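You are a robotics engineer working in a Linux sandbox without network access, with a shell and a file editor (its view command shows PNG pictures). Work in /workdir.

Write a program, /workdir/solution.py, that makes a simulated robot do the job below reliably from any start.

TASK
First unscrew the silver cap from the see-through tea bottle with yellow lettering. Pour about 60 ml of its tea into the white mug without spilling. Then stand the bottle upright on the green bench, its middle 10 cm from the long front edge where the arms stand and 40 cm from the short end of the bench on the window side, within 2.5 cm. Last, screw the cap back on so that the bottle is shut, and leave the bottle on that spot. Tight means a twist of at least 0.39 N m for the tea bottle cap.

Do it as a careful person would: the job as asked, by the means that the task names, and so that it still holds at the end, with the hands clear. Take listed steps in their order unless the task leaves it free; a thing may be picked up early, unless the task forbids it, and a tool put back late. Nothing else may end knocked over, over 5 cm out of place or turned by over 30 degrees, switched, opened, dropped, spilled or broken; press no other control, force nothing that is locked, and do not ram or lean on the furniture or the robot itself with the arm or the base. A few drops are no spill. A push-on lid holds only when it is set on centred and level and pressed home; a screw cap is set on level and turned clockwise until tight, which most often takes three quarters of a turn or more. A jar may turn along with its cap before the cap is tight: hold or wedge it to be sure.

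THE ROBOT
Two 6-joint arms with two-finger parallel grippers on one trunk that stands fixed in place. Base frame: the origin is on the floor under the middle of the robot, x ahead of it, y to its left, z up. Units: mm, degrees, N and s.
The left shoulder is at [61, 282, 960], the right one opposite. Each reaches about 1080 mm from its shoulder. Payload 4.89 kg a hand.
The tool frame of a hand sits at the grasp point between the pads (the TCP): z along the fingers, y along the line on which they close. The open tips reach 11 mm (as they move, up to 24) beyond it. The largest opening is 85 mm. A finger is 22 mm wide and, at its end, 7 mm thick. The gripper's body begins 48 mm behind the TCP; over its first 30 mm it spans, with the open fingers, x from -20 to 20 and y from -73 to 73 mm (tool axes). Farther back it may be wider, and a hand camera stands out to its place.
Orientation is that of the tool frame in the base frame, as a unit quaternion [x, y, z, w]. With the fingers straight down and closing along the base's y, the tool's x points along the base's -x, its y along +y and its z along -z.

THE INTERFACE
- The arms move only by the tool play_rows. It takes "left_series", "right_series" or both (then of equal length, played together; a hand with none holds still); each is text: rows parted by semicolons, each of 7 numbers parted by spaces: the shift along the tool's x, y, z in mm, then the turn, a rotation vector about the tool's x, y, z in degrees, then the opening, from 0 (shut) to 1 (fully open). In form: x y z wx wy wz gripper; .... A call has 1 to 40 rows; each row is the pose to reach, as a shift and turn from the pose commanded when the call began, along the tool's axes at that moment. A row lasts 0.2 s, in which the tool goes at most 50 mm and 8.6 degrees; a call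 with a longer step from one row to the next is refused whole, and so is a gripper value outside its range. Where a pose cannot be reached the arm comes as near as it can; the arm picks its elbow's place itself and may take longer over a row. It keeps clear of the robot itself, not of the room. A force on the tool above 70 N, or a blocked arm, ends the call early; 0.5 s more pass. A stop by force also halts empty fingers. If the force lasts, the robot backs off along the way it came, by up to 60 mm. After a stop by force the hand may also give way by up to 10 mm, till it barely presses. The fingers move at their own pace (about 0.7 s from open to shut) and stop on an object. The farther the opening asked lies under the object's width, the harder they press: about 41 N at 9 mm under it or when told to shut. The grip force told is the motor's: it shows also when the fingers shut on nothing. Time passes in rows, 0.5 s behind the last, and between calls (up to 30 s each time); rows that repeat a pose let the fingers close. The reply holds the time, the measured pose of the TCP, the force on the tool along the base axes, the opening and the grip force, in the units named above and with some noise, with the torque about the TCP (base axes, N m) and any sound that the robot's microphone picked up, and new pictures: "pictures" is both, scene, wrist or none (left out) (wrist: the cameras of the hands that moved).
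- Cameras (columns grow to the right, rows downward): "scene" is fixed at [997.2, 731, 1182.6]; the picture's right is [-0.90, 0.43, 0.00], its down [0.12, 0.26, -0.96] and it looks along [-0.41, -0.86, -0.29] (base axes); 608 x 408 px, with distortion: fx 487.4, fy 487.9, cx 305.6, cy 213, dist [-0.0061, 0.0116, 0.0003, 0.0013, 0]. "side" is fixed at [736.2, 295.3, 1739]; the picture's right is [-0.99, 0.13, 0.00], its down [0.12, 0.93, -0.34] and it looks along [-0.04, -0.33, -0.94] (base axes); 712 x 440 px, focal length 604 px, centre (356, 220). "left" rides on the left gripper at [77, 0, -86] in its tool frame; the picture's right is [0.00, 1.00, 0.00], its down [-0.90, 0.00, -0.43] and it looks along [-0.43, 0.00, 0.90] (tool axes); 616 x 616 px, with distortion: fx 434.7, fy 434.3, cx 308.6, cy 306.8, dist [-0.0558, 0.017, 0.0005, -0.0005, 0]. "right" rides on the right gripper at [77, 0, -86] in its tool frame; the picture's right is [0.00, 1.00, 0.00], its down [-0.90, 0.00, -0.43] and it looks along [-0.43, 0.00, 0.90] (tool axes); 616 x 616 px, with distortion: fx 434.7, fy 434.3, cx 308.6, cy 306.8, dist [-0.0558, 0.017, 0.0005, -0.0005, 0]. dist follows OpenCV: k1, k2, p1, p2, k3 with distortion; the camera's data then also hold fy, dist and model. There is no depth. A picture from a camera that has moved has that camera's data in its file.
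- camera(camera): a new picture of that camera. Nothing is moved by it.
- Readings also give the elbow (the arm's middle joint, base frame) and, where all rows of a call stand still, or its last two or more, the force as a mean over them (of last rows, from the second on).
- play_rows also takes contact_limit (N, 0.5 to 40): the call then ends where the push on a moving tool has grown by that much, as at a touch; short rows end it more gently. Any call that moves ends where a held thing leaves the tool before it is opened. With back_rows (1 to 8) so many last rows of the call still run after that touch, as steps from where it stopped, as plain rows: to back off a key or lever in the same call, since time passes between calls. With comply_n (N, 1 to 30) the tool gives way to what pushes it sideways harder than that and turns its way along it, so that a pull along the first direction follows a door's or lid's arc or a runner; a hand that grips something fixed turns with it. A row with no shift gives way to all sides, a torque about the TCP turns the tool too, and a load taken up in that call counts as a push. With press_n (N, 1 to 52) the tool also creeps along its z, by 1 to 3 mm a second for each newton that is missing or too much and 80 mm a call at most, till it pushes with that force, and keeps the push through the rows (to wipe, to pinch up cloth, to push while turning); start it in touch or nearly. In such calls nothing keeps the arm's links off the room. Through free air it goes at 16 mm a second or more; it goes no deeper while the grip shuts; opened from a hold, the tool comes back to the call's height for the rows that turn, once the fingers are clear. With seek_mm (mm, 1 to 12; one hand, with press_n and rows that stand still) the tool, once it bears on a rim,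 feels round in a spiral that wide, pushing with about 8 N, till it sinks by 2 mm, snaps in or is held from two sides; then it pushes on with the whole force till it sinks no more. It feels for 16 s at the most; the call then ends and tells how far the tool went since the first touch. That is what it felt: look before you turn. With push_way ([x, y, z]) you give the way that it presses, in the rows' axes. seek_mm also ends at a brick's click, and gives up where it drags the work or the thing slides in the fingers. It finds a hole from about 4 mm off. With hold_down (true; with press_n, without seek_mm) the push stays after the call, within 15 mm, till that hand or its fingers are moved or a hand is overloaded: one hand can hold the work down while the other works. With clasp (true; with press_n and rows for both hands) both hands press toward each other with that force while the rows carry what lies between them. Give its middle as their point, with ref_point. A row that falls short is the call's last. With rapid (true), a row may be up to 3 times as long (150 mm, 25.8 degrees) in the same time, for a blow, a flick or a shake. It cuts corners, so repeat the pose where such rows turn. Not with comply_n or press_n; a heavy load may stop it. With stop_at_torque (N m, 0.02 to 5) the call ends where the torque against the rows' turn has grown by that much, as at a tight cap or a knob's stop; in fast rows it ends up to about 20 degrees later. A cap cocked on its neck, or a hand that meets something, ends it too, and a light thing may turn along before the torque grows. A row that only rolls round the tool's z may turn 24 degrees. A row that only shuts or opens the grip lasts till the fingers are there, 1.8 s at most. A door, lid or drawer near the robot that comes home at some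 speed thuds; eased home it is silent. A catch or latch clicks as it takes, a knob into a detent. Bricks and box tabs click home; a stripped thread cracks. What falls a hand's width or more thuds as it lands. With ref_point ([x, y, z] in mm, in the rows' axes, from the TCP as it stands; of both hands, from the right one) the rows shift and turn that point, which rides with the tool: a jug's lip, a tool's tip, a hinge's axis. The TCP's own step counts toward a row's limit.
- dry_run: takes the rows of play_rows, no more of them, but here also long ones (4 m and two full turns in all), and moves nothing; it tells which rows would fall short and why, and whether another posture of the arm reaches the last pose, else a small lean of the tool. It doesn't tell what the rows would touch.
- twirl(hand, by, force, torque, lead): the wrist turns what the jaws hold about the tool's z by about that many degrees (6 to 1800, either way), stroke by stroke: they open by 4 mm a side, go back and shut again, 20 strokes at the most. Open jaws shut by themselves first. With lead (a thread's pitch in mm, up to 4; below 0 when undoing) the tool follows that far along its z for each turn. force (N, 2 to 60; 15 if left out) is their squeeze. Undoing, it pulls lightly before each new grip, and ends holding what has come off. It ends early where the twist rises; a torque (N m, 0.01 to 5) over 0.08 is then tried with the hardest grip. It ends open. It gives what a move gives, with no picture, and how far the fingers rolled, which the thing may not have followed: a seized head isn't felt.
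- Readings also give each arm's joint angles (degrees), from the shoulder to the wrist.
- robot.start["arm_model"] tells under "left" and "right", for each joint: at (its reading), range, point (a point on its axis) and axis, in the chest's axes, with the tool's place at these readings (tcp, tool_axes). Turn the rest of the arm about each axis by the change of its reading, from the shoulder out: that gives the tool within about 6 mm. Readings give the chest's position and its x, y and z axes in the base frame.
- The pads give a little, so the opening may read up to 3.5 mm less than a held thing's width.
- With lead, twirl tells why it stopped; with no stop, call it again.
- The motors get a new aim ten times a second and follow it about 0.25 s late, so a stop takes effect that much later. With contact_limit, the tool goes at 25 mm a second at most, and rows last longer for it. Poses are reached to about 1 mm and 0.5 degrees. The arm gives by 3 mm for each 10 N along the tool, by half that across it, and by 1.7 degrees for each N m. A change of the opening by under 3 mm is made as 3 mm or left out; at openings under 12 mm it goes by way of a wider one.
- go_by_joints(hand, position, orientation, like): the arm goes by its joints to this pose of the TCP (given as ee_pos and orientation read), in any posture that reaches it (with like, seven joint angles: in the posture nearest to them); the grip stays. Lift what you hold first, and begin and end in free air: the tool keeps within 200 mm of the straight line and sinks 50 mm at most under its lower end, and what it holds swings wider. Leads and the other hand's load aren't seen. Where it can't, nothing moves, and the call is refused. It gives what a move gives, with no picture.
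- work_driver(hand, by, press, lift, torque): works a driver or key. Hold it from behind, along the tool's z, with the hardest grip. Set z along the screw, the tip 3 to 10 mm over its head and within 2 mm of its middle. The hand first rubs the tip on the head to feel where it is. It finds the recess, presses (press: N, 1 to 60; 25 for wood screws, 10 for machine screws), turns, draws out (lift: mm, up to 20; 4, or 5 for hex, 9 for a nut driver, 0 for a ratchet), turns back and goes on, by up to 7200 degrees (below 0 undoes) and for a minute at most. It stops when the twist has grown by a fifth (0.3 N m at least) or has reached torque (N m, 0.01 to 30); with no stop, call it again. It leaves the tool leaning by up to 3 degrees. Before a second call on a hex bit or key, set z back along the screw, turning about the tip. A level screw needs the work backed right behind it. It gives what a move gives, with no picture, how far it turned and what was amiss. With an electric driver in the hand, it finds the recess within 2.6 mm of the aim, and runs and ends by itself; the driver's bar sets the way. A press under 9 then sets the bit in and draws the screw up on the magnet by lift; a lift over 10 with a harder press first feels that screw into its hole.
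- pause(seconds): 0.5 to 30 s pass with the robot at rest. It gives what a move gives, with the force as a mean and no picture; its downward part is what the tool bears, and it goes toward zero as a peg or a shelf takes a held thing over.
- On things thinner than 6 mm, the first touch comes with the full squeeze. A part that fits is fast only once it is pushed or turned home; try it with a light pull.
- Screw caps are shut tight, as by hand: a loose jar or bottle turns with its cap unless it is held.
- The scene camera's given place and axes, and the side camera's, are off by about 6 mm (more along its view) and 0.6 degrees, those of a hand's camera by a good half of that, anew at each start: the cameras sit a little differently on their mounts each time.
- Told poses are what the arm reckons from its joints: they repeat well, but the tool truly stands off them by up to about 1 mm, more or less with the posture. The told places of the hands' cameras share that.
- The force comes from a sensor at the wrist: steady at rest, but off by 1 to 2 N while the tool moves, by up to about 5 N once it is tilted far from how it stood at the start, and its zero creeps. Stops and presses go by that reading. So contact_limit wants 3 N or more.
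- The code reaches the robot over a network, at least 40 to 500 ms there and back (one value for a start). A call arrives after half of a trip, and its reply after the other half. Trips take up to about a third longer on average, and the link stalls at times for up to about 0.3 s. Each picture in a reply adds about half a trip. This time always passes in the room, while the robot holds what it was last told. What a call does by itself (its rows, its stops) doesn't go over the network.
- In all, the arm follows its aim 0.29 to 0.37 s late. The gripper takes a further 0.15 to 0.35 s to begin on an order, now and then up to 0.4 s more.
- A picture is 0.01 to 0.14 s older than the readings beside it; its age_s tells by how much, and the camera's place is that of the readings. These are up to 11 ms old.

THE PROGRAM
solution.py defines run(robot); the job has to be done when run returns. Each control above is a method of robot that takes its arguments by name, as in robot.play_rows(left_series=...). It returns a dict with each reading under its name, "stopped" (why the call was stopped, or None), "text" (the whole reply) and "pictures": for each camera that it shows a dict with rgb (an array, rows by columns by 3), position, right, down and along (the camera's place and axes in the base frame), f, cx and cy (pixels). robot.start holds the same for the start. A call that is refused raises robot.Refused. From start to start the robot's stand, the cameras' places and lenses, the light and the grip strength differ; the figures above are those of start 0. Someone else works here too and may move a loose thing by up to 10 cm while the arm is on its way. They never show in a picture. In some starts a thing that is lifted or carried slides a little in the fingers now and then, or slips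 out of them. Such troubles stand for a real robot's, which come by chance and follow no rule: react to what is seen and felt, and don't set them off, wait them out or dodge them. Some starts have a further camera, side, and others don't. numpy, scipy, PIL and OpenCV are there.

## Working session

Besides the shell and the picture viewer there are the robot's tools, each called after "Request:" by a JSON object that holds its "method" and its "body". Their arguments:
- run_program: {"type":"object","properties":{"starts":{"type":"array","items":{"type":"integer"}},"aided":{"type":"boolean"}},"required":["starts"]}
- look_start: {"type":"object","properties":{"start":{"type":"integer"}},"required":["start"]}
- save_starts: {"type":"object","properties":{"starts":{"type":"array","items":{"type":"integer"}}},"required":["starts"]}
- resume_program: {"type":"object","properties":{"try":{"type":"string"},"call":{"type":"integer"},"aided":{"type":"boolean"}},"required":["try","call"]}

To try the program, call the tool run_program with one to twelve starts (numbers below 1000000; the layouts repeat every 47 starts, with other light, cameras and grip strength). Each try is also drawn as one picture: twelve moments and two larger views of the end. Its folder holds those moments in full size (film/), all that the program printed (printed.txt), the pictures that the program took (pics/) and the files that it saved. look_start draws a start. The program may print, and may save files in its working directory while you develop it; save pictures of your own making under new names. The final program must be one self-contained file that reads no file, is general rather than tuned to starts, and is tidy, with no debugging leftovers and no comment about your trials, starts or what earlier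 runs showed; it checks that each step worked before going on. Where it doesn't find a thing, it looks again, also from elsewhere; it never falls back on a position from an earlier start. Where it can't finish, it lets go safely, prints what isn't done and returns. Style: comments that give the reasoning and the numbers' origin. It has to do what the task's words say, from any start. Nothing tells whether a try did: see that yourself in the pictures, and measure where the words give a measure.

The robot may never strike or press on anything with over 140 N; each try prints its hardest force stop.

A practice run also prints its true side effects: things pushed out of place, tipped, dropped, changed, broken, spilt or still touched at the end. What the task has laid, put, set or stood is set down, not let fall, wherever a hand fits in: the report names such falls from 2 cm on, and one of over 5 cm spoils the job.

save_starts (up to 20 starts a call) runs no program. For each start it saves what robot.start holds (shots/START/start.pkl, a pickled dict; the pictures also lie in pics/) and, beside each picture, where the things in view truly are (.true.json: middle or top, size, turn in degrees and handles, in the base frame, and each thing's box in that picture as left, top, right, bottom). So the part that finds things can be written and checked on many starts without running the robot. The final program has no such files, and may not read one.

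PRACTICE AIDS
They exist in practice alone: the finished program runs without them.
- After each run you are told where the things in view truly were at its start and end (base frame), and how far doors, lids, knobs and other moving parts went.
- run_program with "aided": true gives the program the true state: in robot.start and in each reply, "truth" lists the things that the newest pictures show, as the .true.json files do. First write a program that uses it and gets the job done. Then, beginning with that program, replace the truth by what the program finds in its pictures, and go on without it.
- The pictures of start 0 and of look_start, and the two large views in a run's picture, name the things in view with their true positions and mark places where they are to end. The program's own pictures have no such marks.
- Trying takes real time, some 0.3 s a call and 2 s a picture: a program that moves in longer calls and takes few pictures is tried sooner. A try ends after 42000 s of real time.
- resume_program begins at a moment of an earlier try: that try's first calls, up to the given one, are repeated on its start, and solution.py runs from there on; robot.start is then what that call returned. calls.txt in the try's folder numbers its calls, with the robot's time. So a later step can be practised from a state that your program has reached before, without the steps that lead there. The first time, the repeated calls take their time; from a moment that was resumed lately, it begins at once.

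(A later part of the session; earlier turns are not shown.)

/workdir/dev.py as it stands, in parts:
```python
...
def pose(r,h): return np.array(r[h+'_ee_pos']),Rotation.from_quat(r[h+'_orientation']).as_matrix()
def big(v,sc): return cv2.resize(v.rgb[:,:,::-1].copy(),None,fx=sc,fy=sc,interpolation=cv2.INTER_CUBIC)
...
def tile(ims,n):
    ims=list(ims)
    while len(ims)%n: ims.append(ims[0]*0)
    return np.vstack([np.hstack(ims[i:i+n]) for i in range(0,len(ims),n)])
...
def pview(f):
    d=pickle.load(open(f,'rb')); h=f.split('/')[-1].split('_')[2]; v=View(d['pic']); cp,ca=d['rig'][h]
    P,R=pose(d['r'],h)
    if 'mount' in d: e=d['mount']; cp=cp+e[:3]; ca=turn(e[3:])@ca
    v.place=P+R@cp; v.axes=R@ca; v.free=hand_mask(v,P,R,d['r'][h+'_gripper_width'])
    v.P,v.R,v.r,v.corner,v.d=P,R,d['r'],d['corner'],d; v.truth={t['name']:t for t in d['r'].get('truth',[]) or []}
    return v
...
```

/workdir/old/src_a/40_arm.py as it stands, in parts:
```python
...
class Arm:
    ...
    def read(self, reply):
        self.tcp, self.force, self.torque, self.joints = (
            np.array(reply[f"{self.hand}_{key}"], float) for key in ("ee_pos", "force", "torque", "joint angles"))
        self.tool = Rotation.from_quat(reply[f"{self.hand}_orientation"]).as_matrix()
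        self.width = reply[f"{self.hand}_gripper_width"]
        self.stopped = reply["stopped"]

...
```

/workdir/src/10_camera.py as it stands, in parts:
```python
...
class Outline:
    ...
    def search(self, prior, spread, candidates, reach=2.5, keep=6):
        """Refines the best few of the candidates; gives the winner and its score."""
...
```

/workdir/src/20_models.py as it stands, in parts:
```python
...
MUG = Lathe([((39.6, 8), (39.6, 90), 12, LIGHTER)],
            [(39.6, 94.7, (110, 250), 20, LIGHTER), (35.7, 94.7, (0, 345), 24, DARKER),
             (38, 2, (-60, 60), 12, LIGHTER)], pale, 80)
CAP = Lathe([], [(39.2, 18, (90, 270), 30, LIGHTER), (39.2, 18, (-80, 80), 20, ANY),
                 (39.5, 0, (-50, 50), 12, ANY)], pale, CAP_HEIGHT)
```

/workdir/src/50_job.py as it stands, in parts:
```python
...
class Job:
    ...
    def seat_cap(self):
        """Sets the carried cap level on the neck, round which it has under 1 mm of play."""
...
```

Request:
{"method": "run_program", "body": {"starts": [7,8,9,10,11,12], "aided": true}}

```text
start 7: the program ran to its end; ended at 309 s after 176 calls; force stops 0; side effects: none; picture: runs/022_start7/film.png
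truly, at the start (base frame, mm): tea bottle middle [690.0, -20.0, 850.0], turned -90.0 degrees; mug middle [840.0, -168.0, 807.0], turned -90.0 degrees; right bench end top [730.0, 40.0, 760.0], turned -90.0 degrees; tea bottle cap middle [690.0, -20.0, 933.0], turned -90.0 degrees; power bank middle [655.0, 270.0, 771.0], turned -98.0 degrees; earphone middle [693.0, 362.0, 767.0], turned -85.0 degrees; used blue glove middle [767.0, 370.0, 813.0]; teal scrap pail middle [764.0, 374.0, 813.0], turned -90.0 degrees; microfibre cloth middle [729.0, -228.0, 763.0], its own corners [[670.0, -165.0, 765.0], [669.0, -281.0, 765.0], [784.0, -290.0, 763.0], [786.0, -173.0, 763.0]], 100% lying open; earphone cord middle [761.0, 262.0, 761.0]
truly, at the end (base frame, mm): tea bottle middle [699.0, 49.0, 850.0], turned -89.0 degrees; mug middle [840.0, -168.0, 807.0], turned -90.0 degrees; right bench end top [730.0, 40.0, 760.0], turned -90.0 degrees; tea bottle cap middle [699.0, 49.0, 934.0], turned -8.0 degrees; power bank middle [655.0, 270.0, 771.0], turned -98.0 degrees; microfibre cloth middle [729.0, -228.0, 763.0], its own corners [[670.0, -165.0, 765.0], [669.0, -281.0, 765.0], [784.0, -290.0, 763.0], [786.0, -173.0, 763.0]], 100% lying open; earphone cord middle [761.0, 262.0, 761.0]; parts scale tare button middle [884.0, -45.0, 779.0], slid to -0.0 (shut 0.0, open 2.0); teal scrap pail middle [764.0, 374.0, 813.0], turned -90.0 degrees; earphone middle [693.0, 362.0, 767.0], turned -85.0 degrees; earphone jack middle [866.0, 200.0, 763.0], turned -90.0 degrees
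truly, parts that move: parts scale tare button slides from 0 (shut) to 2 (open) mm: -0 at the start, -0 to -0 on the way, -0 at the end; second left parts cabinet drawer slides from 0 (shut) to 125 (open) mm: 0 at the start, 0 to 0 on the way, 0 at the end; third left parts cabinet drawer slides from 0 (shut) to 125 (open) mm: 0 at the start, 0 to 0 on the way, 0 at the end; bottom left parts cabinet drawer slides from 0 (shut) to 125 (open) mm: 0 at the start, 0 to 0 on the way, 0 at the end; top right parts cabinet drawer slides from 0 (shut) to 125 (open) mm: 0 at the start, 0 to 0 on the way, 0 at the end; second right parts cabinet drawer slides from 0 (shut) to 125 (open) mm: 0 at the start, 0 to 0 on the way, 0 at the end; top third parts cabinet drawer slides from 0 (shut) to 125 (open) mm: 0 at the start, 0 to 0 on the way, 0 at the end; second third parts cabinet drawer slides from 0 (shut) to 125 (open) mm: 0 at the start, 0 to 0 on the way, 0 at the end
2.6 held OPEN_BOTTLE mid [14.4  0.5  0.1] axis [89.8  0.  -0.2] q 0.90 (array([11.6, -0.1,  0.8]), 0)
   p_20_left_stand_bottle 177.0 held OPEN_BOTTLE mid [14.2  0.3  0.6] axis [89.5  0.1 -0.5] q 0.88 (array([12.2,  0.4,  1.1]), 0)
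   stop 180.5 call 94 stopped in row 7 (right hand): the force on the tool changed by as much as was asked; the commanded pose now lies on the row's lin [699.9, 49.4, 838.2]
   p_21_left_stand_bottle 181.5 held OPEN_BOTTLE mid [14.8  0.3  0.3] axis [89.6 -0.2 -0.3] q 0.89 (array([11.8,  0.6,  0.9]), 1)
   p_22_right_approach_bottle 190.4 OPEN_BOTTLE [706.4  51.  755.7] q 0.82 ([700.0, 49.0, 850.0], 0)
   p_23_right_approach_bottle 193.0 OPEN_BOTTLE [701.4  50.  756.3] q 0.83 ([700.0, 49.0, 850.0], 0)
   p_24_right_approach_bottle 196.1 OPEN_BOTTLE [700.5  50.  757.5] q 0.79 ([700.0, 49.0, 850.0], 0)
   p_25_right_approach_bottle 199.1 OPEN_BOTTLE [700.1  49.7 758.1] q 0.79 ([700.0, 49.0, 850.0], 0)
   TEA 54.03225204909085
   TEA 52.92389816090438
   TEA 52.09263274476452
Poured 62 ml of 115.
   p_26_left_seek 210.5 CAP [808.5 133.9 759.3] q 0.92 ([806.0, 136.0, 769.0], 0)
> fetch_cap 210.5 call 116
   p_27_left_grip_cap 217.2 CAP [805.1 134.3 758.6] q 0.99 ([806.0, 136.0, 769.0], 0)
   p_28_left_grip_cap 219.9 CAP [805.1 134.2 758.9] q 0.99 ([806.0, 136.0, 769.0], 0)
   p_29_left_grip_cap 222.4 CAP [804.9 134.3 759.2] q 1.00 ([806.0, 136.0, 769.0], 0)
> seat_cap 232.5 call 130
   p_30_left_seat_cap 242.7 held CAP mid [-0.7  0.2  9.6] axis [  0.3  -0.1 -89.7] q 0.98 (array([ 0.9, -0.8,  8.3]), 0)
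   stop 247.0 call 136 stopped in row 9 (left hand): the force on the tool changed by as much as was asked; the commanded pose now lies on the row's line [700.4, 49.6, 957.5]
   stop 253.5 call 137 stopped in row 2 (left hand): it sank and bears again, or is held from two sides; the commanded pose is now the measured one [698.7, 49.3, 945.2]
   p_31_left_grip_cap 259.5 CAP [698.3  49.6 926.4] q 0.99 ([700.0, 50.0, 937.0], 0)
> tighten 264.8 call 144
   twist 145:0.10 133:0.09 121:0.09 109:0.10 96:0.09 84:0.09 72:0.09 60:0.10 48:0.09 35:0.09 23:0.09 11:0.10 -1:0.07 -14:0.06 -27:0.08 -39:0.08 -52:0.10 -64:0.08 -76:0.09 -88:0.23 -97:0.47 -100:0.49 -104:0.64
      left 291.8 [698.7  49.  942.7] F [ 1.7 -3.8  0.3] T [0.02, -0.25, 0.64] w 78.0 33.1 q6 -103.6
The cap is tight: 0.62 N m after 263 degrees.
   p_32_right_finish 308.9 SHUT_BOTTLE [699.7  49.6 758.9] q 0.89 ([699.0, 49.0, 850.0], 0)
The shut bottle stands 1 mm from its spot.
Done.

start 8: the program ran to its end; ended at 297 s after 177 calls; force stops 0; side effects: none; picture: runs/022_start8/film.png
truly, at the start (base frame, mm): tea bottle middle [740.0, 80.0, 850.0], turned -90.0 degrees; mug middle [890.0, -68.0, 807.0], turned -90.0 degrees; right bench end top [780.0, 140.0, 760.0], turned -90.0 degrees; tea bottle cap middle [740.0, 80.0, 933.0], turned -90.0 degrees; power bank middle [705.0, 370.0, 771.0], turned -98.0 degrees; used blue glove middle [817.0, 470.0, 813.0]; earphone middle [743.0, 462.0, 767.0], turned -85.0 degrees; teal scrap pail middle [814.0, 474.0, 813.0], turned -90.0 degrees; microfibre cloth middle [779.0, -128.0, 763.0], its own corners [[720.0, -65.0, 765.0], [719.0, -181.0, 765.0], [834.0, -190.0, 763.0], [836.0, -73.0, 763.0]], 100% lying open; earphone cord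 middle [811.0, 362.0, 761.0]
truly, at the end (base frame, mm): tea bottle middle [750.0, 150.0, 850.0], turned -88.0 degrees; mug middle [890.0, -68.0, 807.0], turned -90.0 degrees; right bench end top [780.0, 140.0, 760.0], turned -90.0 degrees; tea bottle cap middle [750.0, 150.0, 934.0], turned -30.0 degrees; power bank middle [705.0, 370.0, 771.0], turned -98.0 degrees; microfibre cloth middle [779.0, -128.0, 763.0], its own corners [[720.0, -65.0, 765.0], [719.0, -181.0, 765.0], [834.0, -190.0, 763.0], [836.0, -73.0, 763.0]], 100% lying open; earphone cord middle [811.0, 362.0, 761.0]; parts scale tare button middle [934.0, 55.0, 779.0], slid to -0.0 (shut 0.0, open 2.0); used blue glove middle [817.0, 470.0, 813.0]; teal scrap pail middle [814.0, 474.0, 813.0], turned -90.0 degrees; earphone middle [743.0, 462.0, 767.0], turned -85.0 degrees; earphone jack middle [916.0, 300.0, 763.0], turned -90.0 degrees
truly, parts that move: parts scale tare button slides from 0 (shut) to 2 (open) mm: -0 at the start, -0 to -0 on the way, -0 at the end; top right parts cabinet drawer slides from 0 (shut) to 125 (open) mm: 0 at the start, 0 to 0 on the way, 0 at the end; second right parts cabinet drawer slides from 0 (shut) to 125 (open) mm: 0 at the start, 0 to 0 on the way, 0 at the end; top third parts cabinet drawer slides from 0 (shut) to 125 (open) mm: 0 at the start, 0 to 0 on the way, 0 at the end; second third parts cabinet drawer slides from 0 (shut) to 125 (open) mm: 0 at the start, 0 to 0 on the way, 0 at the end; third right parts cabinet drawer slides from 0 (shut) to 125 (open) mm: 0 at the start, 0 to 0 on the way, 0 at the end; third third parts cabinet drawer slides from 0 (shut) to 125 (open) mm: 0 at the start, 0 to 0 on the way, 0 at the end; bottom right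 parts cabinet drawer slides from 0 (shut) to 125 (open) mm: 0 at the start, 0 to 0 on the way, 0 at the end
7.2 held OPEN_BOTTLE mid [7.9 0.3 0.5] axis [88.9 -0.  -1.1] q 0.93 (array([ 7. , -0.7,  1.6]), 1)
   p_20_left_stand_bottle 171.3 held OPEN_BOTTLE mid [7.2 0.1 0.2] axis [88.4 -0.  -1.6] q 0.89 (array([6.4, 0.1, 1.7]), 0)
   stop 174.9 call 94 stopped in row 8 (right hand): the force on the tool changed by as much as was asked; the commanded pose now lies on the row's lin [748.3, 149.5, 843.3]
   p_21_left_stand_bottle 176.0 held OPEN_BOTTLE mid [7.9 0.3 0.3] axis [88.7 -0.1 -1.2] q 0.89 (array([ 6.7, -0.1,  1.7]), 0)
   p_22_right_approach_bottle 184.7 OPEN_BOTTLE [747.5 149.5 760.1] q 0.89 ([750.0, 150.0, 850.0], 0)
   p_23_right_approach_bottle 187.0 OPEN_BOTTLE [748.6 150.3 760. ] q 0.91 ([750.0, 150.0, 850.0], 0)
   p_24_right_approach_bottle 190.1 OPEN_BOTTLE [748.  149.4 760.3] q 0.86 ([750.0, 150.0, 850.0], 0)
   p_25_right_approach_bottle 192.9 OPEN_BOTTLE [748.1 149.5 760.2] q 0.72 ([750.0, 150.0, 850.0], 0)
   TEA 36.29858983810718
   TEA 36.02150136606056
   TEA 34.91314747787409
Poured 58 ml of 94.
   p_26_left_seek 204.4 CAP [808.7 271.6 760.6] q 0.95 ([809.0, 273.0, 769.0], 0)
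> fetch_cap 204.4 call 116
   p_27_left_grip_cap 210.6 CAP [807.6 271.7 758.9] q 0.99 ([809.0, 273.0, 769.0], 0)
   p_28_left_grip_cap 213.1 CAP [807.8 271.5 758.6] q 1.00 ([809.0, 273.0, 769.0], 0)
   p_29_left_grip_cap 215.5 CAP [807.7 271.4 758.7] q 1.00 ([809.0, 273.0, 769.0], 0)
> seat_cap 225.2 call 130
   p_30_left_seat_cap 234.7 held CAP mid [-0.  -0.   9.1] axis [  0.4   0.4 -89.4] q 0.99 (array([2., 0., 8.]), 0)
   stop 239.1 call 136 stopped in row 10 (left hand): the force on the tool changed by as much as was asked; the commanded pose now lies on the row's lin [748.1, 148.7, 956.7]
   stop 244.0 call 137 stopped in row 2 (left hand): it sank and bears again, or is held from two sides; the commanded pose is now the measured one [749.2, 150.5, 944.3]
   p_31_left_grip_cap 249.8 CAP [749.5 150.2 926.2] q 1.00 ([750.0, 150.0, 937.0], 0)
> tighten 254.8 call 144
   twist 145:0.08 133:0.07 121:0.08 109:0.06 97:0.08 85:0.07 73:0.08 62:0.04 49:0.06 36:0.06 24:0.07 12:0.09 1:0.06 -12:0.02 -25:0.03 -38:0.03 -50:0.04 -63:0.07 -75:0.07 -87:0.09 -98:0.46 -101:0.51 -104:0.57 -105:0.61
      left 279.8 [749.1 149.1 942.2] F [ 2.  -3.4 -0.3] T [-0.28, -0.33, 0.61] w 77.4 32.0 q6 -105.1
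The cap is tight: 0.62 N m after 265 degrees.
   p_32_right_finish 296.9 SHUT_BOTTLE [747.2 150.1 760.6] q 0.89 ([750.0, 150.0, 850.0], 0)
The shut bottle stands 2 mm from its spot.
Done.

start 9: the program ran to its end; ended at 342 s after 177 calls; force stops 0; side effects: none; picture: runs/022_start9/film.png
truly, at the start (base frame, mm): tea bottle middle [690.0, 30.0, 850.0], turned -90.0 degrees; mug middle [840.0, -118.0, 807.0], turned -90.0 degrees; right bench end top [730.0, 90.0, 760.0], turned -90.0 degrees; power bank middle [655.0, 320.0, 771.0], turned -98.0 degrees; used blue glove middle [767.0, 420.0, 813.0]; teal scrap pail middle [764.0, 424.0, 813.0], turned -90.0 degrees; tea bottle cap middle [690.0, 30.0, 933.0], turned -90.0 degrees; earphone middle [693.0, 412.0, 767.0], turned -85.0 degrees; earphone cord middle [761.0, 312.0, 761.0]; phone middle [706.0, 548.0, 764.0], turned -102.0 degrees; earphone jack middle [866.0, 250.0, 763.0], turned -90.0 degrees
truly, at the end (base frame, mm): tea bottle middle [700.0, 101.0, 850.0], turned -90.0 degrees; mug middle [840.0, -118.0, 807.0], turned -90.0 degrees; right bench end top [730.0, 90.0, 760.0], turned -90.0 degrees; tea bottle cap middle [700.0, 101.0, 934.0], turned -13.0 degrees; power bank middle [655.0, 320.0, 771.0], turned -98.0 degrees; microfibre cloth middle [729.0, -178.0, 763.0], its own corners [[670.0, -115.0, 765.0], [669.0, -231.0, 765.0], [784.0, -240.0, 763.0], [786.0, -123.0, 763.0]], 100% lying open; earphone cord middle [761.0, 312.0, 761.0]; parts scale tare button middle [884.0, 5.0, 779.0], slid to -0.0 (shut 0.0, open 2.0); teal scrap pail middle [764.0, 424.0, 813.0], turned -90.0 degrees; earphone middle [693.0, 412.0, 767.0], turned -85.0 degrees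; earphone jack middle [866.0, 250.0, 763.0], turned -90.0 degrees
truly, parts that move: parts scale tare button slides from 0 (shut) to 2 (open) mm: -0 at the start, -0 to -0 on the way, -0 at the end; top left parts cabinet drawer slides from 0 (shut) to 125 (open) mm: 0 at the start, 0 to 0 on the way, 0 at the end; second left parts cabinet drawer slides from 0 (shut) to 125 (open) mm: 0 at the start, 0 to 0 on the way, 0 at the end; third left parts cabinet drawer slides from 0 (shut) to 125 (open) mm: 0 at the start, 0 to 0 on the way, 0 at the end; bottom left parts cabinet drawer slides from 0 (shut) to 125 (open) mm: 0 at the start, 0 to 0 on the way, 0 at the end; top right parts cabinet drawer slides from 0 (shut) to 125 (open) mm: 0 at the start, 0 to 0 on the way, 0 at the end; second right parts cabinet drawer slides from 0 (shut) to 125 (open) mm: 0 at the start, 0 to 0 on the way, 0 at the end; top third parts cabinet drawer slides from 0 (shut) to 125 (open) mm: 0 at the start, 0 to 0 on the way, 0 at the end
 held OPEN_BOTTLE mid [ 8.2  0.3 -0.6] axis [89.6  0.3 -0.2] q 0.88 (array([9.1, 0. , 0.9]), 1)
   p_20_left_stand_bottle 193.7 held OPEN_BOTTLE mid [ 6.4 -0.1 -0.2] axis [89.2  0.5 -0.6] q 0.88 (array([ 8.8, -0.6,  1.3]), 0)
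   stop 198.5 call 94 stopped in row 11 (right hand): the force on the tool changed by as much as was asked; the commanded pose now lies on the row's li [700.6, 100.3, 841.2]
   p_21_left_stand_bottle 199.8 held OPEN_BOTTLE mid [7.  0.1 0.1] axis [89.5  0.4 -0.3] q 0.90 (array([ 8.8, -0.3,  1.5]), 1)
   p_22_right_approach_bottle 209.6 OPEN_BOTTLE [700.6 100.4 760.3] q 0.90 ([701.0, 101.0, 850.0], 0)
   p_23_right_approach_bottle 212.6 OPEN_BOTTLE [701.  101.  760.6] q 0.89 ([701.0, 101.0, 850.0], 0)
   p_24_right_approach_bottle 216.4 OPEN_BOTTLE [701.5 101.5 760.3] q 0.89 ([701.0, 101.0, 850.0], 0)
   p_25_right_approach_bottle 220.0 OPEN_BOTTLE [700.8 101.2 760.5] q 0.81 ([701.0, 101.0, 850.0], 0)
   TEA 35.46732442196732
   TEA 35.46732442196733
   TEA 33.52770511764099
Poured 60 ml of 95.
   p_26_left_seek 232.4 CAP [803.4 188.1 760.2] q 0.91 ([807.0, 186.0, 769.0], 0)
> fetch_cap 232.4 call 116
   p_27_left_grip_cap 239.8 CAP [806.6 186.8 758.2] q 0.99 ([807.0, 186.0, 769.0], 0)
   p_28_left_grip_cap 243.1 CAP [806.1 186.  758.5] q 0.99 ([807.0, 186.0, 769.0], 0)
   p_29_left_grip_cap 246.3 CAP [805.8 186.  758.6] q 0.99 ([807.0, 186.0, 769.0], 0)
> seat_cap 257.2 call 130
   p_30_left_seat_cap 267.9 held CAP mid [0.  0.2 9.8] axis [ -0.2   0.1 -89.7] q 0.98 (array([1.7, 0.1, 8.7]), 0)
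   stop 273.3 call 136 stopped in row 11 (left hand): the force on the tool changed by as much as was asked; the commanded pose now lies on the row's lin [701.1, 101.2, 957.6]
   stop 281.3 call 137 stopped in row 2 (left hand): it sank and bears again, or is held from two sides; the commanded pose is now the measured one [699.0, 101.7, 945.0]
   p_31_left_grip_cap 288.1 CAP [699.8 102.1 926.4] q 0.99 ([701.0, 101.0, 937.0], 0)
> tighten 293.6 call 144
   twist 144:0.10 132:0.09 120:0.09 107:0.10 95:0.08 82:0.08 70:0.10 57:0.09 45:0.09 32:0.09 20:0.08 7:0.09 -5:0.10 -17:0.09 -29:0.09 -42:0.11 -54:0.08 -67:0.09 -79:0.09 -92:0.30 -99:0.50 -102:0.56 -104:0.62 -106:0.67
      left 323.3 [699.8 101.1 942.4] F [ 3.3 -1.8  2.1] T [0.0, 0.27, 0.67] w 77.6 34.7 q6 -105.9
The cap is tight: 0.64 N m after 265 degrees.
   p_32_right_finish 341.6 SHUT_BOTTLE [700.  100.4 760.3] q 0.90 ([700.0, 101.0, 850.0], 0)
The shut bottle stands 1 mm from its spot.
Done.

start 10: the program ran to its end; ended at 312 s after 177 calls; force stops 0; side effects: none; picture: runs/022_start10/film.png
truly, at the start (base frame, mm): tea bottle middle [790.0, 30.0, 850.0], turned -90.0 degrees; mug middle [940.0, -118.0, 807.0], turned -90.0 degrees; right bench end top [830.0, 90.0, 760.0], turned -90.0 degrees; tea bottle cap middle [790.0, 30.0, 933.0], turned -90.0 degrees; microfibre cloth middle [829.0, -178.0, 763.0], its own corners [[770.0, -115.0, 765.0], [769.0, -231.0, 765.0], [884.0, -240.0, 763.0], [886.0, -123.0, 763.0]], 100% lying open
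truly, at the end (base frame, mm): tea bottle middle [801.0, 102.0, 850.0], turned -89.0 degrees; mug middle [940.0, -118.0, 807.0], turned -90.0 degrees; right bench end top [830.0, 90.0, 760.0], turned -90.0 degrees; tea bottle cap middle [801.0, 102.0, 934.0], turned -27.0 degrees; power bank middle [755.0, 320.0, 771.0], turned -98.0 degrees; microfibre cloth middle [829.0, -178.0, 763.0], its own corners [[770.0, -115.0, 765.0], [769.0, -231.0, 765.0], [884.0, -240.0, 763.0], [886.0, -123.0, 763.0]], 100% lying open; earphone cord middle [861.0, 312.0, 761.0]; parts scale tare button middle [984.0, 5.0, 779.0], slid to -0.0 (shut 0.0, open 2.0); used blue glove middle [867.0, 420.0, 813.0]; teal scrap pail middle [864.0, 424.0, 813.0], turned -90.0 degrees; earphone middle [793.0, 412.0, 767.0], turned -85.0 degrees; earphone jack middle [966.0, 250.0, 763.0], turned -90.0 degrees
truly, parts that move: parts scale tare button slides from 0 (shut) to 2 (open) mm: -0 at the start, -0 to -0 on the way, -0 at the end; top right parts cabinet drawer slides from 0 (shut) to 125 (open) mm: 0 at the start, 0 to 0 on the way, 0 at the end; second right parts cabinet drawer slides from 0 (shut) to 125 (open) mm: 0 at the start, 0 to 0 on the way, 0 at the end; top third parts cabinet drawer slides from 0 (shut) to 125 (open) mm: 0 at the start, 0 to 0 on the way, 0 at the end; second third parts cabinet drawer slides from 0 (shut) to 125 (open) mm: 0 at the start, 0 to 0 on the way, 0 at the end; third right parts cabinet drawer slides from 0 (shut) to 125 (open) mm: 0 at the start, 0 to 0 on the way, 0 at the end; third third parts cabinet drawer slides from 0 (shut) to 125 (open) mm: 0 at the start, 0 to 0 on the way, 0 at the end; top second parts cabinet drawer slides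 from 0 (shut) to 125 (open) mm: 0 at the start, 0 to 0 on the way, 0 at the end
PEN_BOTTLE mid [ 8.6  0.2 -1.6] axis [89.6  0.2  0.3] q 0.86 (array([ 9.2, -2.1,  1.1]), 0)
   p_20_left_stand_bottle 176.7 held OPEN_BOTTLE mid [ 5.3  0.  -0.7] axis [89.4 -0.1 -0.6] q 0.87 (array([ 9. , -2.6,  1.7]), 1)
   stop 181.1 call 94 stopped in row 12 (right hand): the force on the tool changed by as much as was asked; the commanded pose now lies on the row's li [802.5, 99.2, 841.4]
   p_21_left_stand_bottle 182.2 held OPEN_BOTTLE mid [ 7.5  0.1 -1.5] axis [89.3  0.5  0.5] q 0.84 (array([ 8.6, -2.7,  1.1]), 1)
   p_22_right_approach_bottle 190.9 OPEN_BOTTLE [802.5  98.5 760.4] q 0.88 ([802.0, 102.0, 850.0], 0)
   p_23_right_approach_bottle 193.5 OPEN_BOTTLE [802.5  98.5 760.9] q 0.91 ([802.0, 102.0, 850.0], 0)
   p_24_right_approach_bottle 196.7 OPEN_BOTTLE [802.1  99.  760.9] q 0.90 ([802.0, 102.0, 850.0], 0)
   p_25_right_approach_bottle 199.7 OPEN_BOTTLE [802.2  99.1 760.3] q 0.79 ([802.0, 102.0, 850.0], 0)
   TEA 25.492139428289015
   TEA 24.10669706805592
   TEA 22.4441662357762
Poured 61 ml of 85.
   p_26_left_seek 211.2 CAP [842.9 228.9 760.3] q 0.95 ([842.0, 229.0, 769.0], 0)
> fetch_cap 211.2 call 116
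   p_27_left_grip_cap 217.2 CAP [842.  228.4 758.5] q 0.98 ([842.0, 229.0, 769.0], 0)
   p_28_left_grip_cap 219.8 CAP [841.8 228.4 758.5] q 1.00 ([842.0, 229.0, 769.0], 0)
   p_29_left_grip_cap 222.3 CAP [841.8 228.3 758.9] q 1.00 ([842.0, 229.0, 769.0], 0)
> seat_cap 232.5 call 130
   p_30_left_seat_cap 241.8 held CAP mid [-0.2  0.1  9.7] axis [  0.3   0.1 -89.7] q 0.99 (array([1.1, 0.2, 7.8]), 0)
   stop 246.7 call 136 stopped in row 12 (left hand): the force on the tool changed by as much as was asked; the commanded pose now lies on the row's lin [802.7, 99.1, 957.2]
   stop 258.1 call 137 stopped in row 2 (left hand): it sank and bears again, or is held from two sides; the commanded pose is now the measured one [800.0, 102.9, 944.7]
   p_31_left_grip_cap 264.0 CAP [800.6 102.7 925.9] q 1.00 ([801.0, 102.0, 937.0], 0)
> tighten 269.1 call 144
   twist 146:0.10 133:0.10 121:0.10 108:0.10 96:0.07 83:0.08 70:0.10 58:0.10 45:0.09 32:0.10 20:0.10 8:0.10 -5:0.09 -18:0.10 -30:0.10 -42:0.08 -55:0.09 -68:0.09 -81:0.09 -93:0.39 -99:0.54 -102:0.60 -104:0.64 -106:0.71
      left 295.5 [800.8 102.  941.9] F [ 2.6 -4.7 -0.1] T [0.09, 0.2, 0.71] w 78.0 36.3 q6 -105.5
The cap is tight: 0.67 N m after 266 degrees.
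   p_32_right_finish 312.2 SHUT_BOTTLE [800.5  98.7 761.5] q 0.92 ([801.0, 102.0, 850.0], 0)
The shut bottle stands 1 mm from its spot.
Done.

start 11: the program ran to its end; ended at 430 s after 231 calls; force stops 0; side effects: none; picture: runs/022_start11/film.png
truly, at the start (base frame, mm): tea bottle middle [740.0, -20.0, 850.0], turned -90.0 degrees; mug middle [890.0, -168.0, 807.0], turned -90.0 degrees; right bench end top [780.0, 40.0, 760.0], turned -90.0 degrees; tea bottle cap middle [740.0, -20.0, 933.0], turned -90.0 degrees; power bank middle [705.0, 270.0, 771.0], turned -98.0 degrees
truly, at the end (base frame, mm): tea bottle middle [747.0, 49.0, 850.0], turned -87.0 degrees; mug middle [890.0, -168.0, 807.0], turned -90.0 degrees; right bench end top [780.0, 40.0, 760.0], turned -90.0 degrees; tea bottle cap middle [747.0, 49.0, 934.0], turned -19.0 degrees; power bank middle [705.0, 270.0, 771.0], turned -98.0 degrees; microfibre cloth middle [779.0, -228.0, 763.0], its own corners [[720.0, -165.0, 765.0], [719.0, -281.0, 765.0], [834.0, -290.0, 763.0], [836.0, -173.0, 763.0]], 100% lying open; earphone cord middle [811.0, 262.0, 761.0]; parts scale tare button middle [934.0, -45.0, 779.0], slid to -0.0 (shut 0.0, open 2.0); used blue glove middle [817.0, 370.0, 813.0]; teal scrap pail middle [814.0, 374.0, 813.0], turned -90.0 degrees; earphone middle [743.0, 362.0, 767.0], turned -85.0 degrees; earphone jack middle [916.0, 200.0, 763.0], turned -90.0 degrees
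truly, parts that move: parts scale tare button slides from 0 (shut) to 2 (open) mm: -0 at the start, -0 to -0 on the way, -0 at the end; second left parts cabinet drawer slides from 0 (shut) to 125 (open) mm: 0 at the start, 0 to 0 on the way, 0 at the end; third left parts cabinet drawer slides from 0 (shut) to 125 (open) mm: 0 at the start, 0 to 0 on the way, 0 at the end; bottom left parts cabinet drawer slides from 0 (shut) to 125 (open) mm: 0 at the start, 0 to 0 on the way, 0 at the end; top right parts cabinet drawer slides from 0 (shut) to 125 (open) mm: 0 at the start, 0 to 0 on the way, 0 at the end; second right parts cabinet drawer slides from 0 (shut) to 125 (open) mm: 0 at the start, 0 to 0 on the way, 0 at the end; top third parts cabinet drawer slides from 0 (shut) to 125 (open) mm: 0 at the start, 0 to 0 on the way, 0 at the end; second third parts cabinet drawer slides from 0 (shut) to 125 (open) mm: 0 at the start, 0 to 0 on the way, 0 at the end
topped in row 2 (left hand): it sank and bears again, or is held from two sides; the commanded pose is now the measured one [750.6, 49.1, 950.4]
Trouble in trying to screw the cap back on: the cap doesn't sink onto the neck.
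> let_go 273.9 call 139
> lay_cap 273.9 call 139
   stop 293.6 call 145 stopped in row 14 (left hand): the force on the tool changed by as much as was asked; the commanded pose now lies on the row's lin [854.8, 136.0, 783.5]
   !! moved tea bottle cap [855.0, 136.0, 776.0] [854.0, 136.0, 769.0] tilt 0 293.6
   p_31_right_approach_bottle 307.8 OPEN_BOTTLE [748.8  49.4 759.8] q 0.90 ([749.0, 50.0, 850.0], 0)
   p_32_right_approach_bottle 310.3 OPEN_BOTTLE [749.2  50.  760.1] q 0.88 ([749.0, 50.0, 850.0], 0)
   p_33_right_approach_bottle 313.6 OPEN_BOTTLE [748.9  49.7 760.3] q 0.89 ([749.0, 50.0, 850.0], 0)
   p_34_right_approach_bottle 316.6 OPEN_BOTTLE [748.8  49.9 760.2] q 0.81 ([749.0, 50.0, 850.0], 0)
   TEA 44.05706705541253
   TEA 44.61124399950578
   TEA 43.22580163927268
   p_35_left_seek 329.3 CAP [852.4 136.4 760. ] q 0.94 ([854.0, 136.0, 769.0], 0)
> fetch_cap 329.3 call 168
   p_36_left_grip_cap 336.2 CAP [853.7 135.9 758.2] q 0.98 ([854.0, 136.0, 769.0], 0)
   p_37_left_grip_cap 339.0 CAP [853.3 135.4 758.5] q 0.98 ([854.0, 136.0, 769.0], 0)
   p_38_left_grip_cap 341.4 CAP [853.1 135.4 758.7] q 0.99 ([854.0, 136.0, 769.0], 0)
> seat_cap 351.4 call 182
   p_39_left_seat_cap 361.5 held CAP mid [0.  0.2 9.3] axis [ -0.2   0.1 -89.8] q 0.97 (array([1.9, 0.3, 7.7]), 0)
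   stop 366.2 call 188 stopped in row 11 (left hand): the force on the tool changed by as much as was asked; the commanded pose now lies on the row's lin [748.5, 49.9, 957.1]
   stop 371.3 call 189 stopped in row 2 (left hand): it sank and bears again, or is held from two sides; the commanded pose is now the measured one [748.8, 50.3, 947.3]
   p_40_left_grip_cap 377.3 CAP [745.8  53.3 928.5] q 0.75 ([750.0, 49.0, 940.0], 6)
> tighten 382.4 call 196
   twist 145:0.10 134:0.12 122:0.11 110:0.14 99:0.12 88:0.04 74:0.12 62:0.11 51:0.12 39:0.13 28:0.12 16:0.12 5:0.07 -8:0.11 -20:0.06 -33:0.04 -46:0.12 -58:0.06 -71:-0.01 -85:0.09 -96:0.44 -101:0.60 -103:0.58 -105:0.56 -107:0.59 -109:0.70
      left 411.3 [746.5  50.7 945.1] F [ 2.9 -5.3  1.6] T [-0.02, -0.08, 0.7] w 77.7 38.2 q6 -108.8
The cap is tight: 0.68 N m after 269 degrees.
   p_41_right_finish 429.3 SHUT_BOTTLE [746.6  49.1 760.5] q 0.89 ([747.0, 49.0, 850.0], 0)
The shut bottle stands 4 mm from its spot.
Done.

start 12: the program ran to its end; ended at 298 s after 177 calls; force stops 0; side effects: none; picture: runs/022_start12/film.png
truly, at the start (base frame, mm): tea bottle middle [740.0, 30.0, 850.0], turned -90.0 degrees; mug middle [890.0, -118.0, 807.0], turned -90.0 degrees; right bench end top [780.0, 90.0, 760.0], turned -90.0 degrees; tea bottle cap middle [740.0, 30.0, 933.0], turned -90.0 degrees; power bank middle [705.0, 320.0, 771.0], turned -98.0 degrees; earphone middle [743.0, 412.0, 767.0], turned -85.0 degrees; used blue glove middle [817.0, 420.0, 813.0]; teal scrap pail middle [814.0, 424.0, 813.0], turned -90.0 degrees; earphone cord middle [811.0, 312.0, 761.0]; microfibre cloth middle [779.0, -178.0, 763.0], its own corners [[720.0, -115.0, 765.0], [719.0, -231.0, 765.0],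 [834.0, -240.0, 763.0], [836.0, -123.0, 763.0]], 100% lying open
truly, at the end (base frame, mm): tea bottle middle [750.0, 101.0, 850.0], turned -87.0 degrees; mug middle [890.0, -118.0, 807.0], turned -90.0 degrees; right bench end top [780.0, 90.0, 760.0], turned -90.0 degrees; tea bottle cap middle [750.0, 101.0, 934.0], turned -20.0 degrees; power bank middle [705.0, 320.0, 771.0], turned -98.0 degrees; microfibre cloth middle [779.0, -178.0, 763.0], its own corners [[720.0, -115.0, 765.0], [719.0, -231.0, 765.0], [834.0, -240.0, 763.0], [836.0, -123.0, 763.0]], 100% lying open; earphone cord middle [811.0, 312.0, 761.0]; parts scale tare button middle [934.0, 5.0, 779.0], slid to -0.0 (shut 0.0, open 2.0); used blue glove middle [817.0, 420.0, 813.0]; teal scrap pail middle [814.0, 424.0, 813.0], turned -90.0 degrees; earphone middle [743.0, 412.0, 767.0], turned -85.0 degrees; earphone jack middle [916.0, 250.0, 763.0], turned -90.0 degrees
truly, parts that move: parts scale tare button slides from 0 (shut) to 2 (open) mm: -0 at the start, -0 to -0 on the way, -0 at the end; top right parts cabinet drawer slides from 0 (shut) to 125 (open) mm: 0 at the start, 0 to 0 on the way, 0 at the end; second right parts cabinet drawer slides from 0 (shut) to 125 (open) mm: 0 at the start, 0 to 0 on the way, 0 at the end; top third parts cabinet drawer slides from 0 (shut) to 125 (open) mm: 0 at the start, 0 to 0 on the way, 0 at the end; second third parts cabinet drawer slides from 0 (shut) to 125 (open) mm: 0 at the start, 0 to 0 on the way, 0 at the end; third right parts cabinet drawer slides from 0 (shut) to 125 (open) mm: 0 at the start, 0 to 0 on the way, 0 at the end; third third parts cabinet drawer slides from 0 (shut) to 125 (open) mm: 0 at the start, 0 to 0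 on the way, 0 at the end; top second parts cabinet drawer slides from 0 (shut) to 125 (open) mm: 0 at the start, 0 to 0 on the way, 0 at the end
0_left_stand_bottle 172.0 held OPEN_BOTTLE mid [-0.1  0.  -2.4] axis [86.8  0.2 -3.2] q 0.93 (array([-0.8, -0.4, -1.9]), 1)
   stop 175.8 call 94 stopped in row 10 (right hand): the force on the tool changed by as much as was asked; the commanded pose now lies on the row's li [753.0, 101.1, 850.6]
   p_21_left_stand_bottle 176.9 held OPEN_BOTTLE mid [-0.1  0.2 -2.3] axis [86.9 -0.  -3.1] q 0.90 (array([-0.7,  0.6, -2.2]), 0)
   p_22_right_approach_bottle 185.5 OPEN_BOTTLE [750.  100.6 760.2] q 0.88 ([751.0, 101.0, 850.0], 0)
   p_23_right_approach_bottle 187.8 OPEN_BOTTLE [751.  100.6 760.3] q 0.89 ([751.0, 101.0, 850.0], 0)
   p_24_right_approach_bottle 190.8 OPEN_BOTTLE [750.5 100.5 760.4] q 0.90 ([751.0, 101.0, 850.0], 0)
   p_25_right_approach_bottle 193.7 OPEN_BOTTLE [750.3 100.5 760.3] q 0.85 ([751.0, 101.0, 850.0], 0)
   TEA 53.75516357704424
   TEA 55.41769440932396
   TEA 53.755163577044236
Poured 58 ml of 112.
   p_26_left_seek 205.0 CAP [835.3 206.  760.2] q 0.95 ([836.0, 205.0, 769.0], 0)
> fetch_cap 205.0 call 116
   p_27_left_grip_cap 211.3 CAP [835.8 204.4 758.3] q 0.98 ([836.0, 205.0, 769.0], 0)
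   p_28_left_grip_cap 213.8 CAP [835.6 204.4 758.3] q 0.99 ([836.0, 205.0, 769.0], 0)
   p_29_left_grip_cap 216.2 CAP [835.5 204.3 758.7] q 1.00 ([836.0, 205.0, 769.0], 0)
> seat_cap 225.9 call 130
   p_30_left_seat_cap 235.7 held CAP mid [-0.3  0.1 12.4] axis [  0.2   0.  -89.8] q 0.98 (array([ 1. , -0.4, 10.7]), 0)
   stop 240.2 call 136 stopped in row 12 (left hand): the force on the tool changed by as much as was asked; the commanded pose now lies on the row's lin [750.6, 100.4, 960.2]
   !! slid tea bottle cap [ 0.9 -0.2  8.1] [2.3 0.2 4.4] tilt 0 z 941.4 245.4 call 137
   stop 245.4 call 137 stopped in row 2 (left hand): it sank and bears again, or is held from two sides; the commanded pose is now the measured one [749.2, 101.5, 941.4]
   p_31_left_grip_cap 251.1 CAP [750.  101.1 926. ] q 0.99 ([751.0, 100.0, 937.0], 0)
> tighten 256.0 call 144
   twist 145:0.09 133:0.09 120:0.08 108:0.10 96:0.08 83:0.09 71:0.09 58:0.10 46:0.08 33:0.07 20:0.09 8:0.08 -5:0.09 -17:0.08 -30:0.09 -43:0.04 -56:0.08 -69:0.07 -82:0.07 -94:0.32 -101:0.56 -103:0.58 -105:0.55 -107:0.73
      left 281.5 [750.1 100.5 941.8] F [ 1.7 -2.3  0.3] T [-0.07, -0.21, 0.73] w 77.3 38.4 q6 -107.1
The cap is tight: 0.70 N m after 267 degrees.
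   p_32_right_finish 297.9 SHUT_BOTTLE [750.3 100.4 760.1] q 0.91 ([750.0, 101.0, 850.0], 0)
The shut bottle stands 1 mm from its spot.
Done.
```

```bash
cd /workdir && cat > sm.sh <<'EOF'
#!/bin/bash
for d in runs/$1*; do echo "== $d"; grep -E "!!|Trouble|Poured|tight|stands|Done|Not done|SOUND|Error" $d/printed.txt | cut -c1-190; echo "   minq: $(grep -oE "(CAP|MUG|BOTTLE) .*q 0\.[0-6][0-9]" $d/printed.txt | grep -oE "^[A-Z]+|q 0\.[0-9]+" | tr '\n' ' ')  tea: $(grep TEA $d/printed.txt | cut -c8-11 | tr '\n' ' ')"; done
EOF
chmod +x sm.sh; ./sm.sh 022; grep -n -A12 "> seat_cap" runs/022_start11/printed.txt | cut -c1-260 | head -16; ls runs/022_start11 runs/022_start11/film; sed -n 136,142p runs/022_start11/calls.txt | cut -c1-400
```

```text
== runs/022_start10
   !! slid tea bottle [ 8.9 -2.6  1.4] [11.7 -0.5  1.9] tilt 82 z 906.8 124.9 call 68
   !! slid tea bottle [11.7 -0.5  1.9] [ 8.8 -2.7  0.9] tilt 0 z 1000.2 165.7 call 84
Poured 61 ml of 85.
> tighten 269.1 call 144
The cap is tight: 0.67 N m after 266 degrees.
The shut bottle stands 1 mm from its spot.
Done.
   minq:   tea: 86.1 83.9 83.9 25.4 24.1 22.4 
== runs/022_start11
Poured 66 ml of 110.
Trouble in trying to screw the cap back on: the cap doesn't sink onto the neck.
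   !! moved tea bottle cap [855.0, 136.0, 776.0] [854.0, 136.0, 769.0] tilt 0 293.6
> tighten 382.4 call 196
The cap is tight: 0.68 N m after 269 degrees.
The shut bottle stands 4 mm from its spot.
Done.
   minq:   tea: 111. 109. 110. 44.8 44.8 43.2 44.0 44.6 43.2 
== runs/022_start12
   !! slid tea bottle [8.5 0.1 0.9] [-0.   0.6 -2. ] tilt 3 z 1001.0 161.5 call 84
Poured 58 ml of 112.
   !! slid tea bottle cap [ 0.9 -0.2  8.1] [2.3 0.2 4.4] tilt 0 z 941.4 245.4 call 137
> tighten 256.0 call 144
The cap is tight: 0.70 N m after 267 degrees.
The shut bottle stands 1 mm from its spot.
Done.
   minq:   tea: 112. 112. 111. 53.7 55.4 53.7 
== runs/022_start7
Poured 62 ml of 115.
> tighten 264.8 call 144
The cap is tight: 0.62 N m after 263 degrees.
The shut bottle stands 1 mm from its spot.
Done.
   minq:   tea: 115. 113. 115. 54.0 52.9 52.0 
== runs/022_start8
   !! slid tea bottle cap [1.2 0.4 8.8] [ 1.2  0.2 12.7] tilt 0 z 887.7 79.4 call 50
   !! slid tea bottle [11.3  0.   1. ] [ 6.9 -0.2  1.4] tilt 1 z 996.1 160.5 call 84
Poured 58 ml of 94.
> tighten 254.8 call 144
The cap is tight: 0.62 N m after 265 degrees.
The shut bottle stands 2 mm from its spot.
Done.
   minq: BOTTLE q 0.64   tea: 95.0 94.4 92.8 36.2 36.0 34.9 
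== runs/022_start9
Poured 60 ml of 95.
> tighten 293.6 call 144
The cap is tight: 0.64 N m after 265 degrees.
The shut bottle stands 1 mm from its spot.
Done.
   minq:   tea: 98.3 94.4 92.5 35.4 35.4 33.5 
46:> seat_cap 233.4 call 130
47-   p_30_left_seat_cap 243.6 held CAP mid [-0.8  0.1  8.9] axis [  0.1   0.2 -89.8] q 0.99 (array([ 1.1, -0.1,  7.7]), 1)
48-   stop 248.3 call 136 stopped in row 11 (left hand): the force on the tool changed by as much as was asked; the commanded pose now lies on the row's lin [749.7, 49.4, 956.9]
49-   stop 254.7 call 137 stopped in row 2 (left hand): it sank and bears again, or is held from two sides; the commanded pose is now the measured one [750.6, 49.1, 950.4]
50-Trouble in trying to screw the cap back on: the cap doesn't sink onto the neck.
51-> let_go 273.9 call 139
52-> lay_cap 273.9 call 139
53-   stop 293.6 call 145 stopped in row 14 (left hand): the force on the tool changed by as much as was asked; the commanded pose now lies on the row's lin [854.8, 136.0, 783.5]
54-   !! moved tea bottle cap [855.0, 136.0, 776.0] [854.0, 136.0, 769.0] tilt 0 293.6
55-   p_31_right_approach_bottle 307.8 OPEN_BOTTLE [748.8  49.4 759.8] q 0.90 ([749.0, 50.0, 850.0], 0)
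56-   p_32_right_approach_bottle 310.3 OPEN_BOTTLE [749.2  50.  760.1] q 0.88 ([749.0, 50.0, 850.0], 0)
57-   p_33_right_approach_bottle 313.6 OPEN_BOTTLE [748.9  49.7 760.3] q 0.89 ([749.0, 50.0, 850.0], 0)
58-   p_34_right_approach_bottle 316.6 OPEN_BOTTLE [748.8  49.9 760.2] q 0.81 ([749.0, 50.0, 850.0], 0)
--
67:> seat_cap 351.4 call 182
68-   p_39_left_seat_cap 361.5 held CAP mid [0.  0.2 9.3] axis [ -0.2   0.1 -89.8] q 0.97 (array([1.9, 0.3, 7.7]), 0)
runs/022_start11:
calls.txt
film
film.png
p_01_left_calibrate.pkl
p_02_right_calibrate.pkl
p_03_right_find_bench.pkl
p_04_right_find_bench.pkl
p_05_right_seek_bottle.pkl
p_06_right_approach_bottle.pkl
p_07_right_approach_bottle.pkl
p_08_right_approach_bottle.pkl
p_09_right_approach_bottle.pkl
p_10_left_open_bottle.pkl
p_11_left_grip_cap.pkl
p_12_left_grip_cap.pkl
p_13_left_seek.pkl
p_14_left_check_aim.pkl
p_15_left_check_aim.pkl
p_16_left_check_aim.pkl
p_17_left_check_aim.pkl
p_18_left_stand_bottle.pkl
p_19_left_stand_bottle.pkl
p_20_left_stand_bottle.pkl
p_21_left_stand_bottle.pkl
p_22_right_approach_bottle.pkl
p_23_right_approach_bottle.pkl
p_24_right_approach_bottle.pkl
p_25_right_approach_bottle.pkl
p_26_left_seek.pkl
p_27_left_grip_cap.pkl
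p_28_left_grip_cap.pkl
p_29_left_grip_cap.pkl
p_30_left_seat_cap.pkl
p_31_right_approach_bottle.pkl
p_32_right_approach_bottle.pkl
p_33_right_approach_bottle.pkl
p_34_right_approach_bottle.pkl
p_35_left_seek.pkl
p_36_left_grip_cap.pkl
p_37_left_grip_cap.pkl
p_38_left_grip_cap.pkl
p_39_left_seat_cap.pkl
p_40_left_grip_cap.pkl
p_41_right_finish.pkl
pics
printed.txt
solution.py

runs/022_start11/film:
00_0s.png
01_23s.png
02_46s.png
03_77s.png
04_97s.png
05_132s.png
06_158s.png
07_197s.png
08_230s.png
09_306s.png
10_360s.png
11_430s.png
136 248.3 s play_rows
137 254.7 s play_rows
138 272.0 s play_rows
139 273.9 s play_rows
140 274.9 s play_rows
141 280.0 s play_rows
142 283.9 s play_rows
```

```bash
cd /workdir && cat > t30.py <<'EOF'
from dev import *
import re,sys
for run in sorted(sum([glob.glob('runs/'+a) for a in sys.argv[1:]],[])):
    L=open(run+'/printed.txt').read().split('\n'); out=[]
    for l in L:
        m=re.match(r'\s+(p_\d+_left_grip_cap) \S+ CAP \[(.*?)\] q (\S+)',l)
        if m:
            p=np.array(m[2].split(),float)
            if p[2]<900: continue
            v=pview(f'{run}/{m[1]}.pkl'); P,R=pose(v.r,'right')
            out.append('%s h%.0f %s'%(m[1][2:4],v.P[2]-p[2]-18,(p-P)[:2].round(1))+' z%.1f'%(p[2]-v.corner[2]))
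        m=re.search(r'it sank.*\[(.*)\]',l)
        if m:
            f=sorted(glob.glob(run+'/p_*seat_cap.pkl'))[-1]; P,R=pose(pview(f).r,'right')
            out.append('SANK %s'%((np.array(m[1].split(','),float)-P)[:2].round(1)))
        m=re.match(r'\s+left \S+ \[(.*?)\]',l)
        if m:
            out.append('END %s'%((np.array(m[1].split(),float)-P)[:2].round(1)))
    print(run[5:],' | '.join(out))
EOF
python3 t30.py '018*' '022*'; cat > t31.py <<'EOF'
from dev import *
ims=[]
for f in ('022_start11/p_40_left_grip_cap','022_start12/p_31_left_grip_cap','022_start11/p_39_left_seat_cap'):
    v=pview(f'runs/{f}.pkl'); ims.append(big(v,1))
cv2.imwrite('v/a.png',tile(ims,3))
EOF
python3 t31.py
```

```text
018_start0 21 h66 [-0.7 -0.4] z162.8 | 22 h30 [-0.7 -0.4] z163.1 | SANK [-0.7  0.1] | 42 h31 [-1.4  0.1] z165.4 | END [-1.3 -0.8]
018_start2 12 h67 [-0.5 -0.1] z161.8 | 13 h30 [-0.8 -0.3] z161.7 | SANK [-1.6  0.6] | 45 h33 [-1.5  0.6] z163.7 | END [-0.8  0.4]
018_start3 12 h67 [-0.3  0.4] z162.5 | 13 h30 [-0.6  0.2] z162.5 | SANK [-1.3  1. ] | 33 h32 [-1.  1.] z164.9 | END [0.1 0.8]
018_start4 15 h67 [-1.8  1.6] z161.7 | 16 h30 [-1.9  1.7] z162.0 | SANK [-1.   2.4] | 84 h33 [-2.   2.4] z164.5 | END [-1.4  2. ]
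022_start10 11 h68 [-0.2  2.6] z161.5 | 12 h29 [-0.4  2.7] z161.7 | SANK [-2.3  3.5] | 31 h30 [-1.  3.] z165.6 | END [-0.8  2.3]
022_start11 11 h67 [-1.1  0. ] z162.3 | 12 h30 [-1.4  0.2] z162.4 | SANK [ 1.8 -0.8] | SANK [0.  0.4] | 40 h28 [-2.9  3.3] z168.3 | END [-2.2  0.7]
022_start12 11 h68 [0.2 0.1] z162.0 | 12 h29 [-0.5  0.3] z161.9 | SANK [-0.8  1.2] | 31 h31 [0.  0.8] z165.7 | END [0.1 0.2]
022_start7 11 h64 [-0.9 -1.2] z165.7 | 12 h29 [-0.9 -0.9] z166.1 | SANK [-1.2 -0.5] | 31 h29 [-1.5 -0.2] z168.3 | END [-1.1 -0.8]
022_start8 11 h64 [-0.3  0.4] z164.8 | 12 h29 [-0.2  0.5] z164.8 | SANK [1.1 1.5] | 31 h31 [0.8 0.9] z166.0 | END [ 0.4 -0.2]
022_start9 11 h66 [-0.2  0.9] z162.6 | 12 h30 [-0.5  0.7] z162.6 | SANK [-1.7  0.5] | 31 h31 [-0.7  1. ] z165.9 | END [-0.7  0. ]
```

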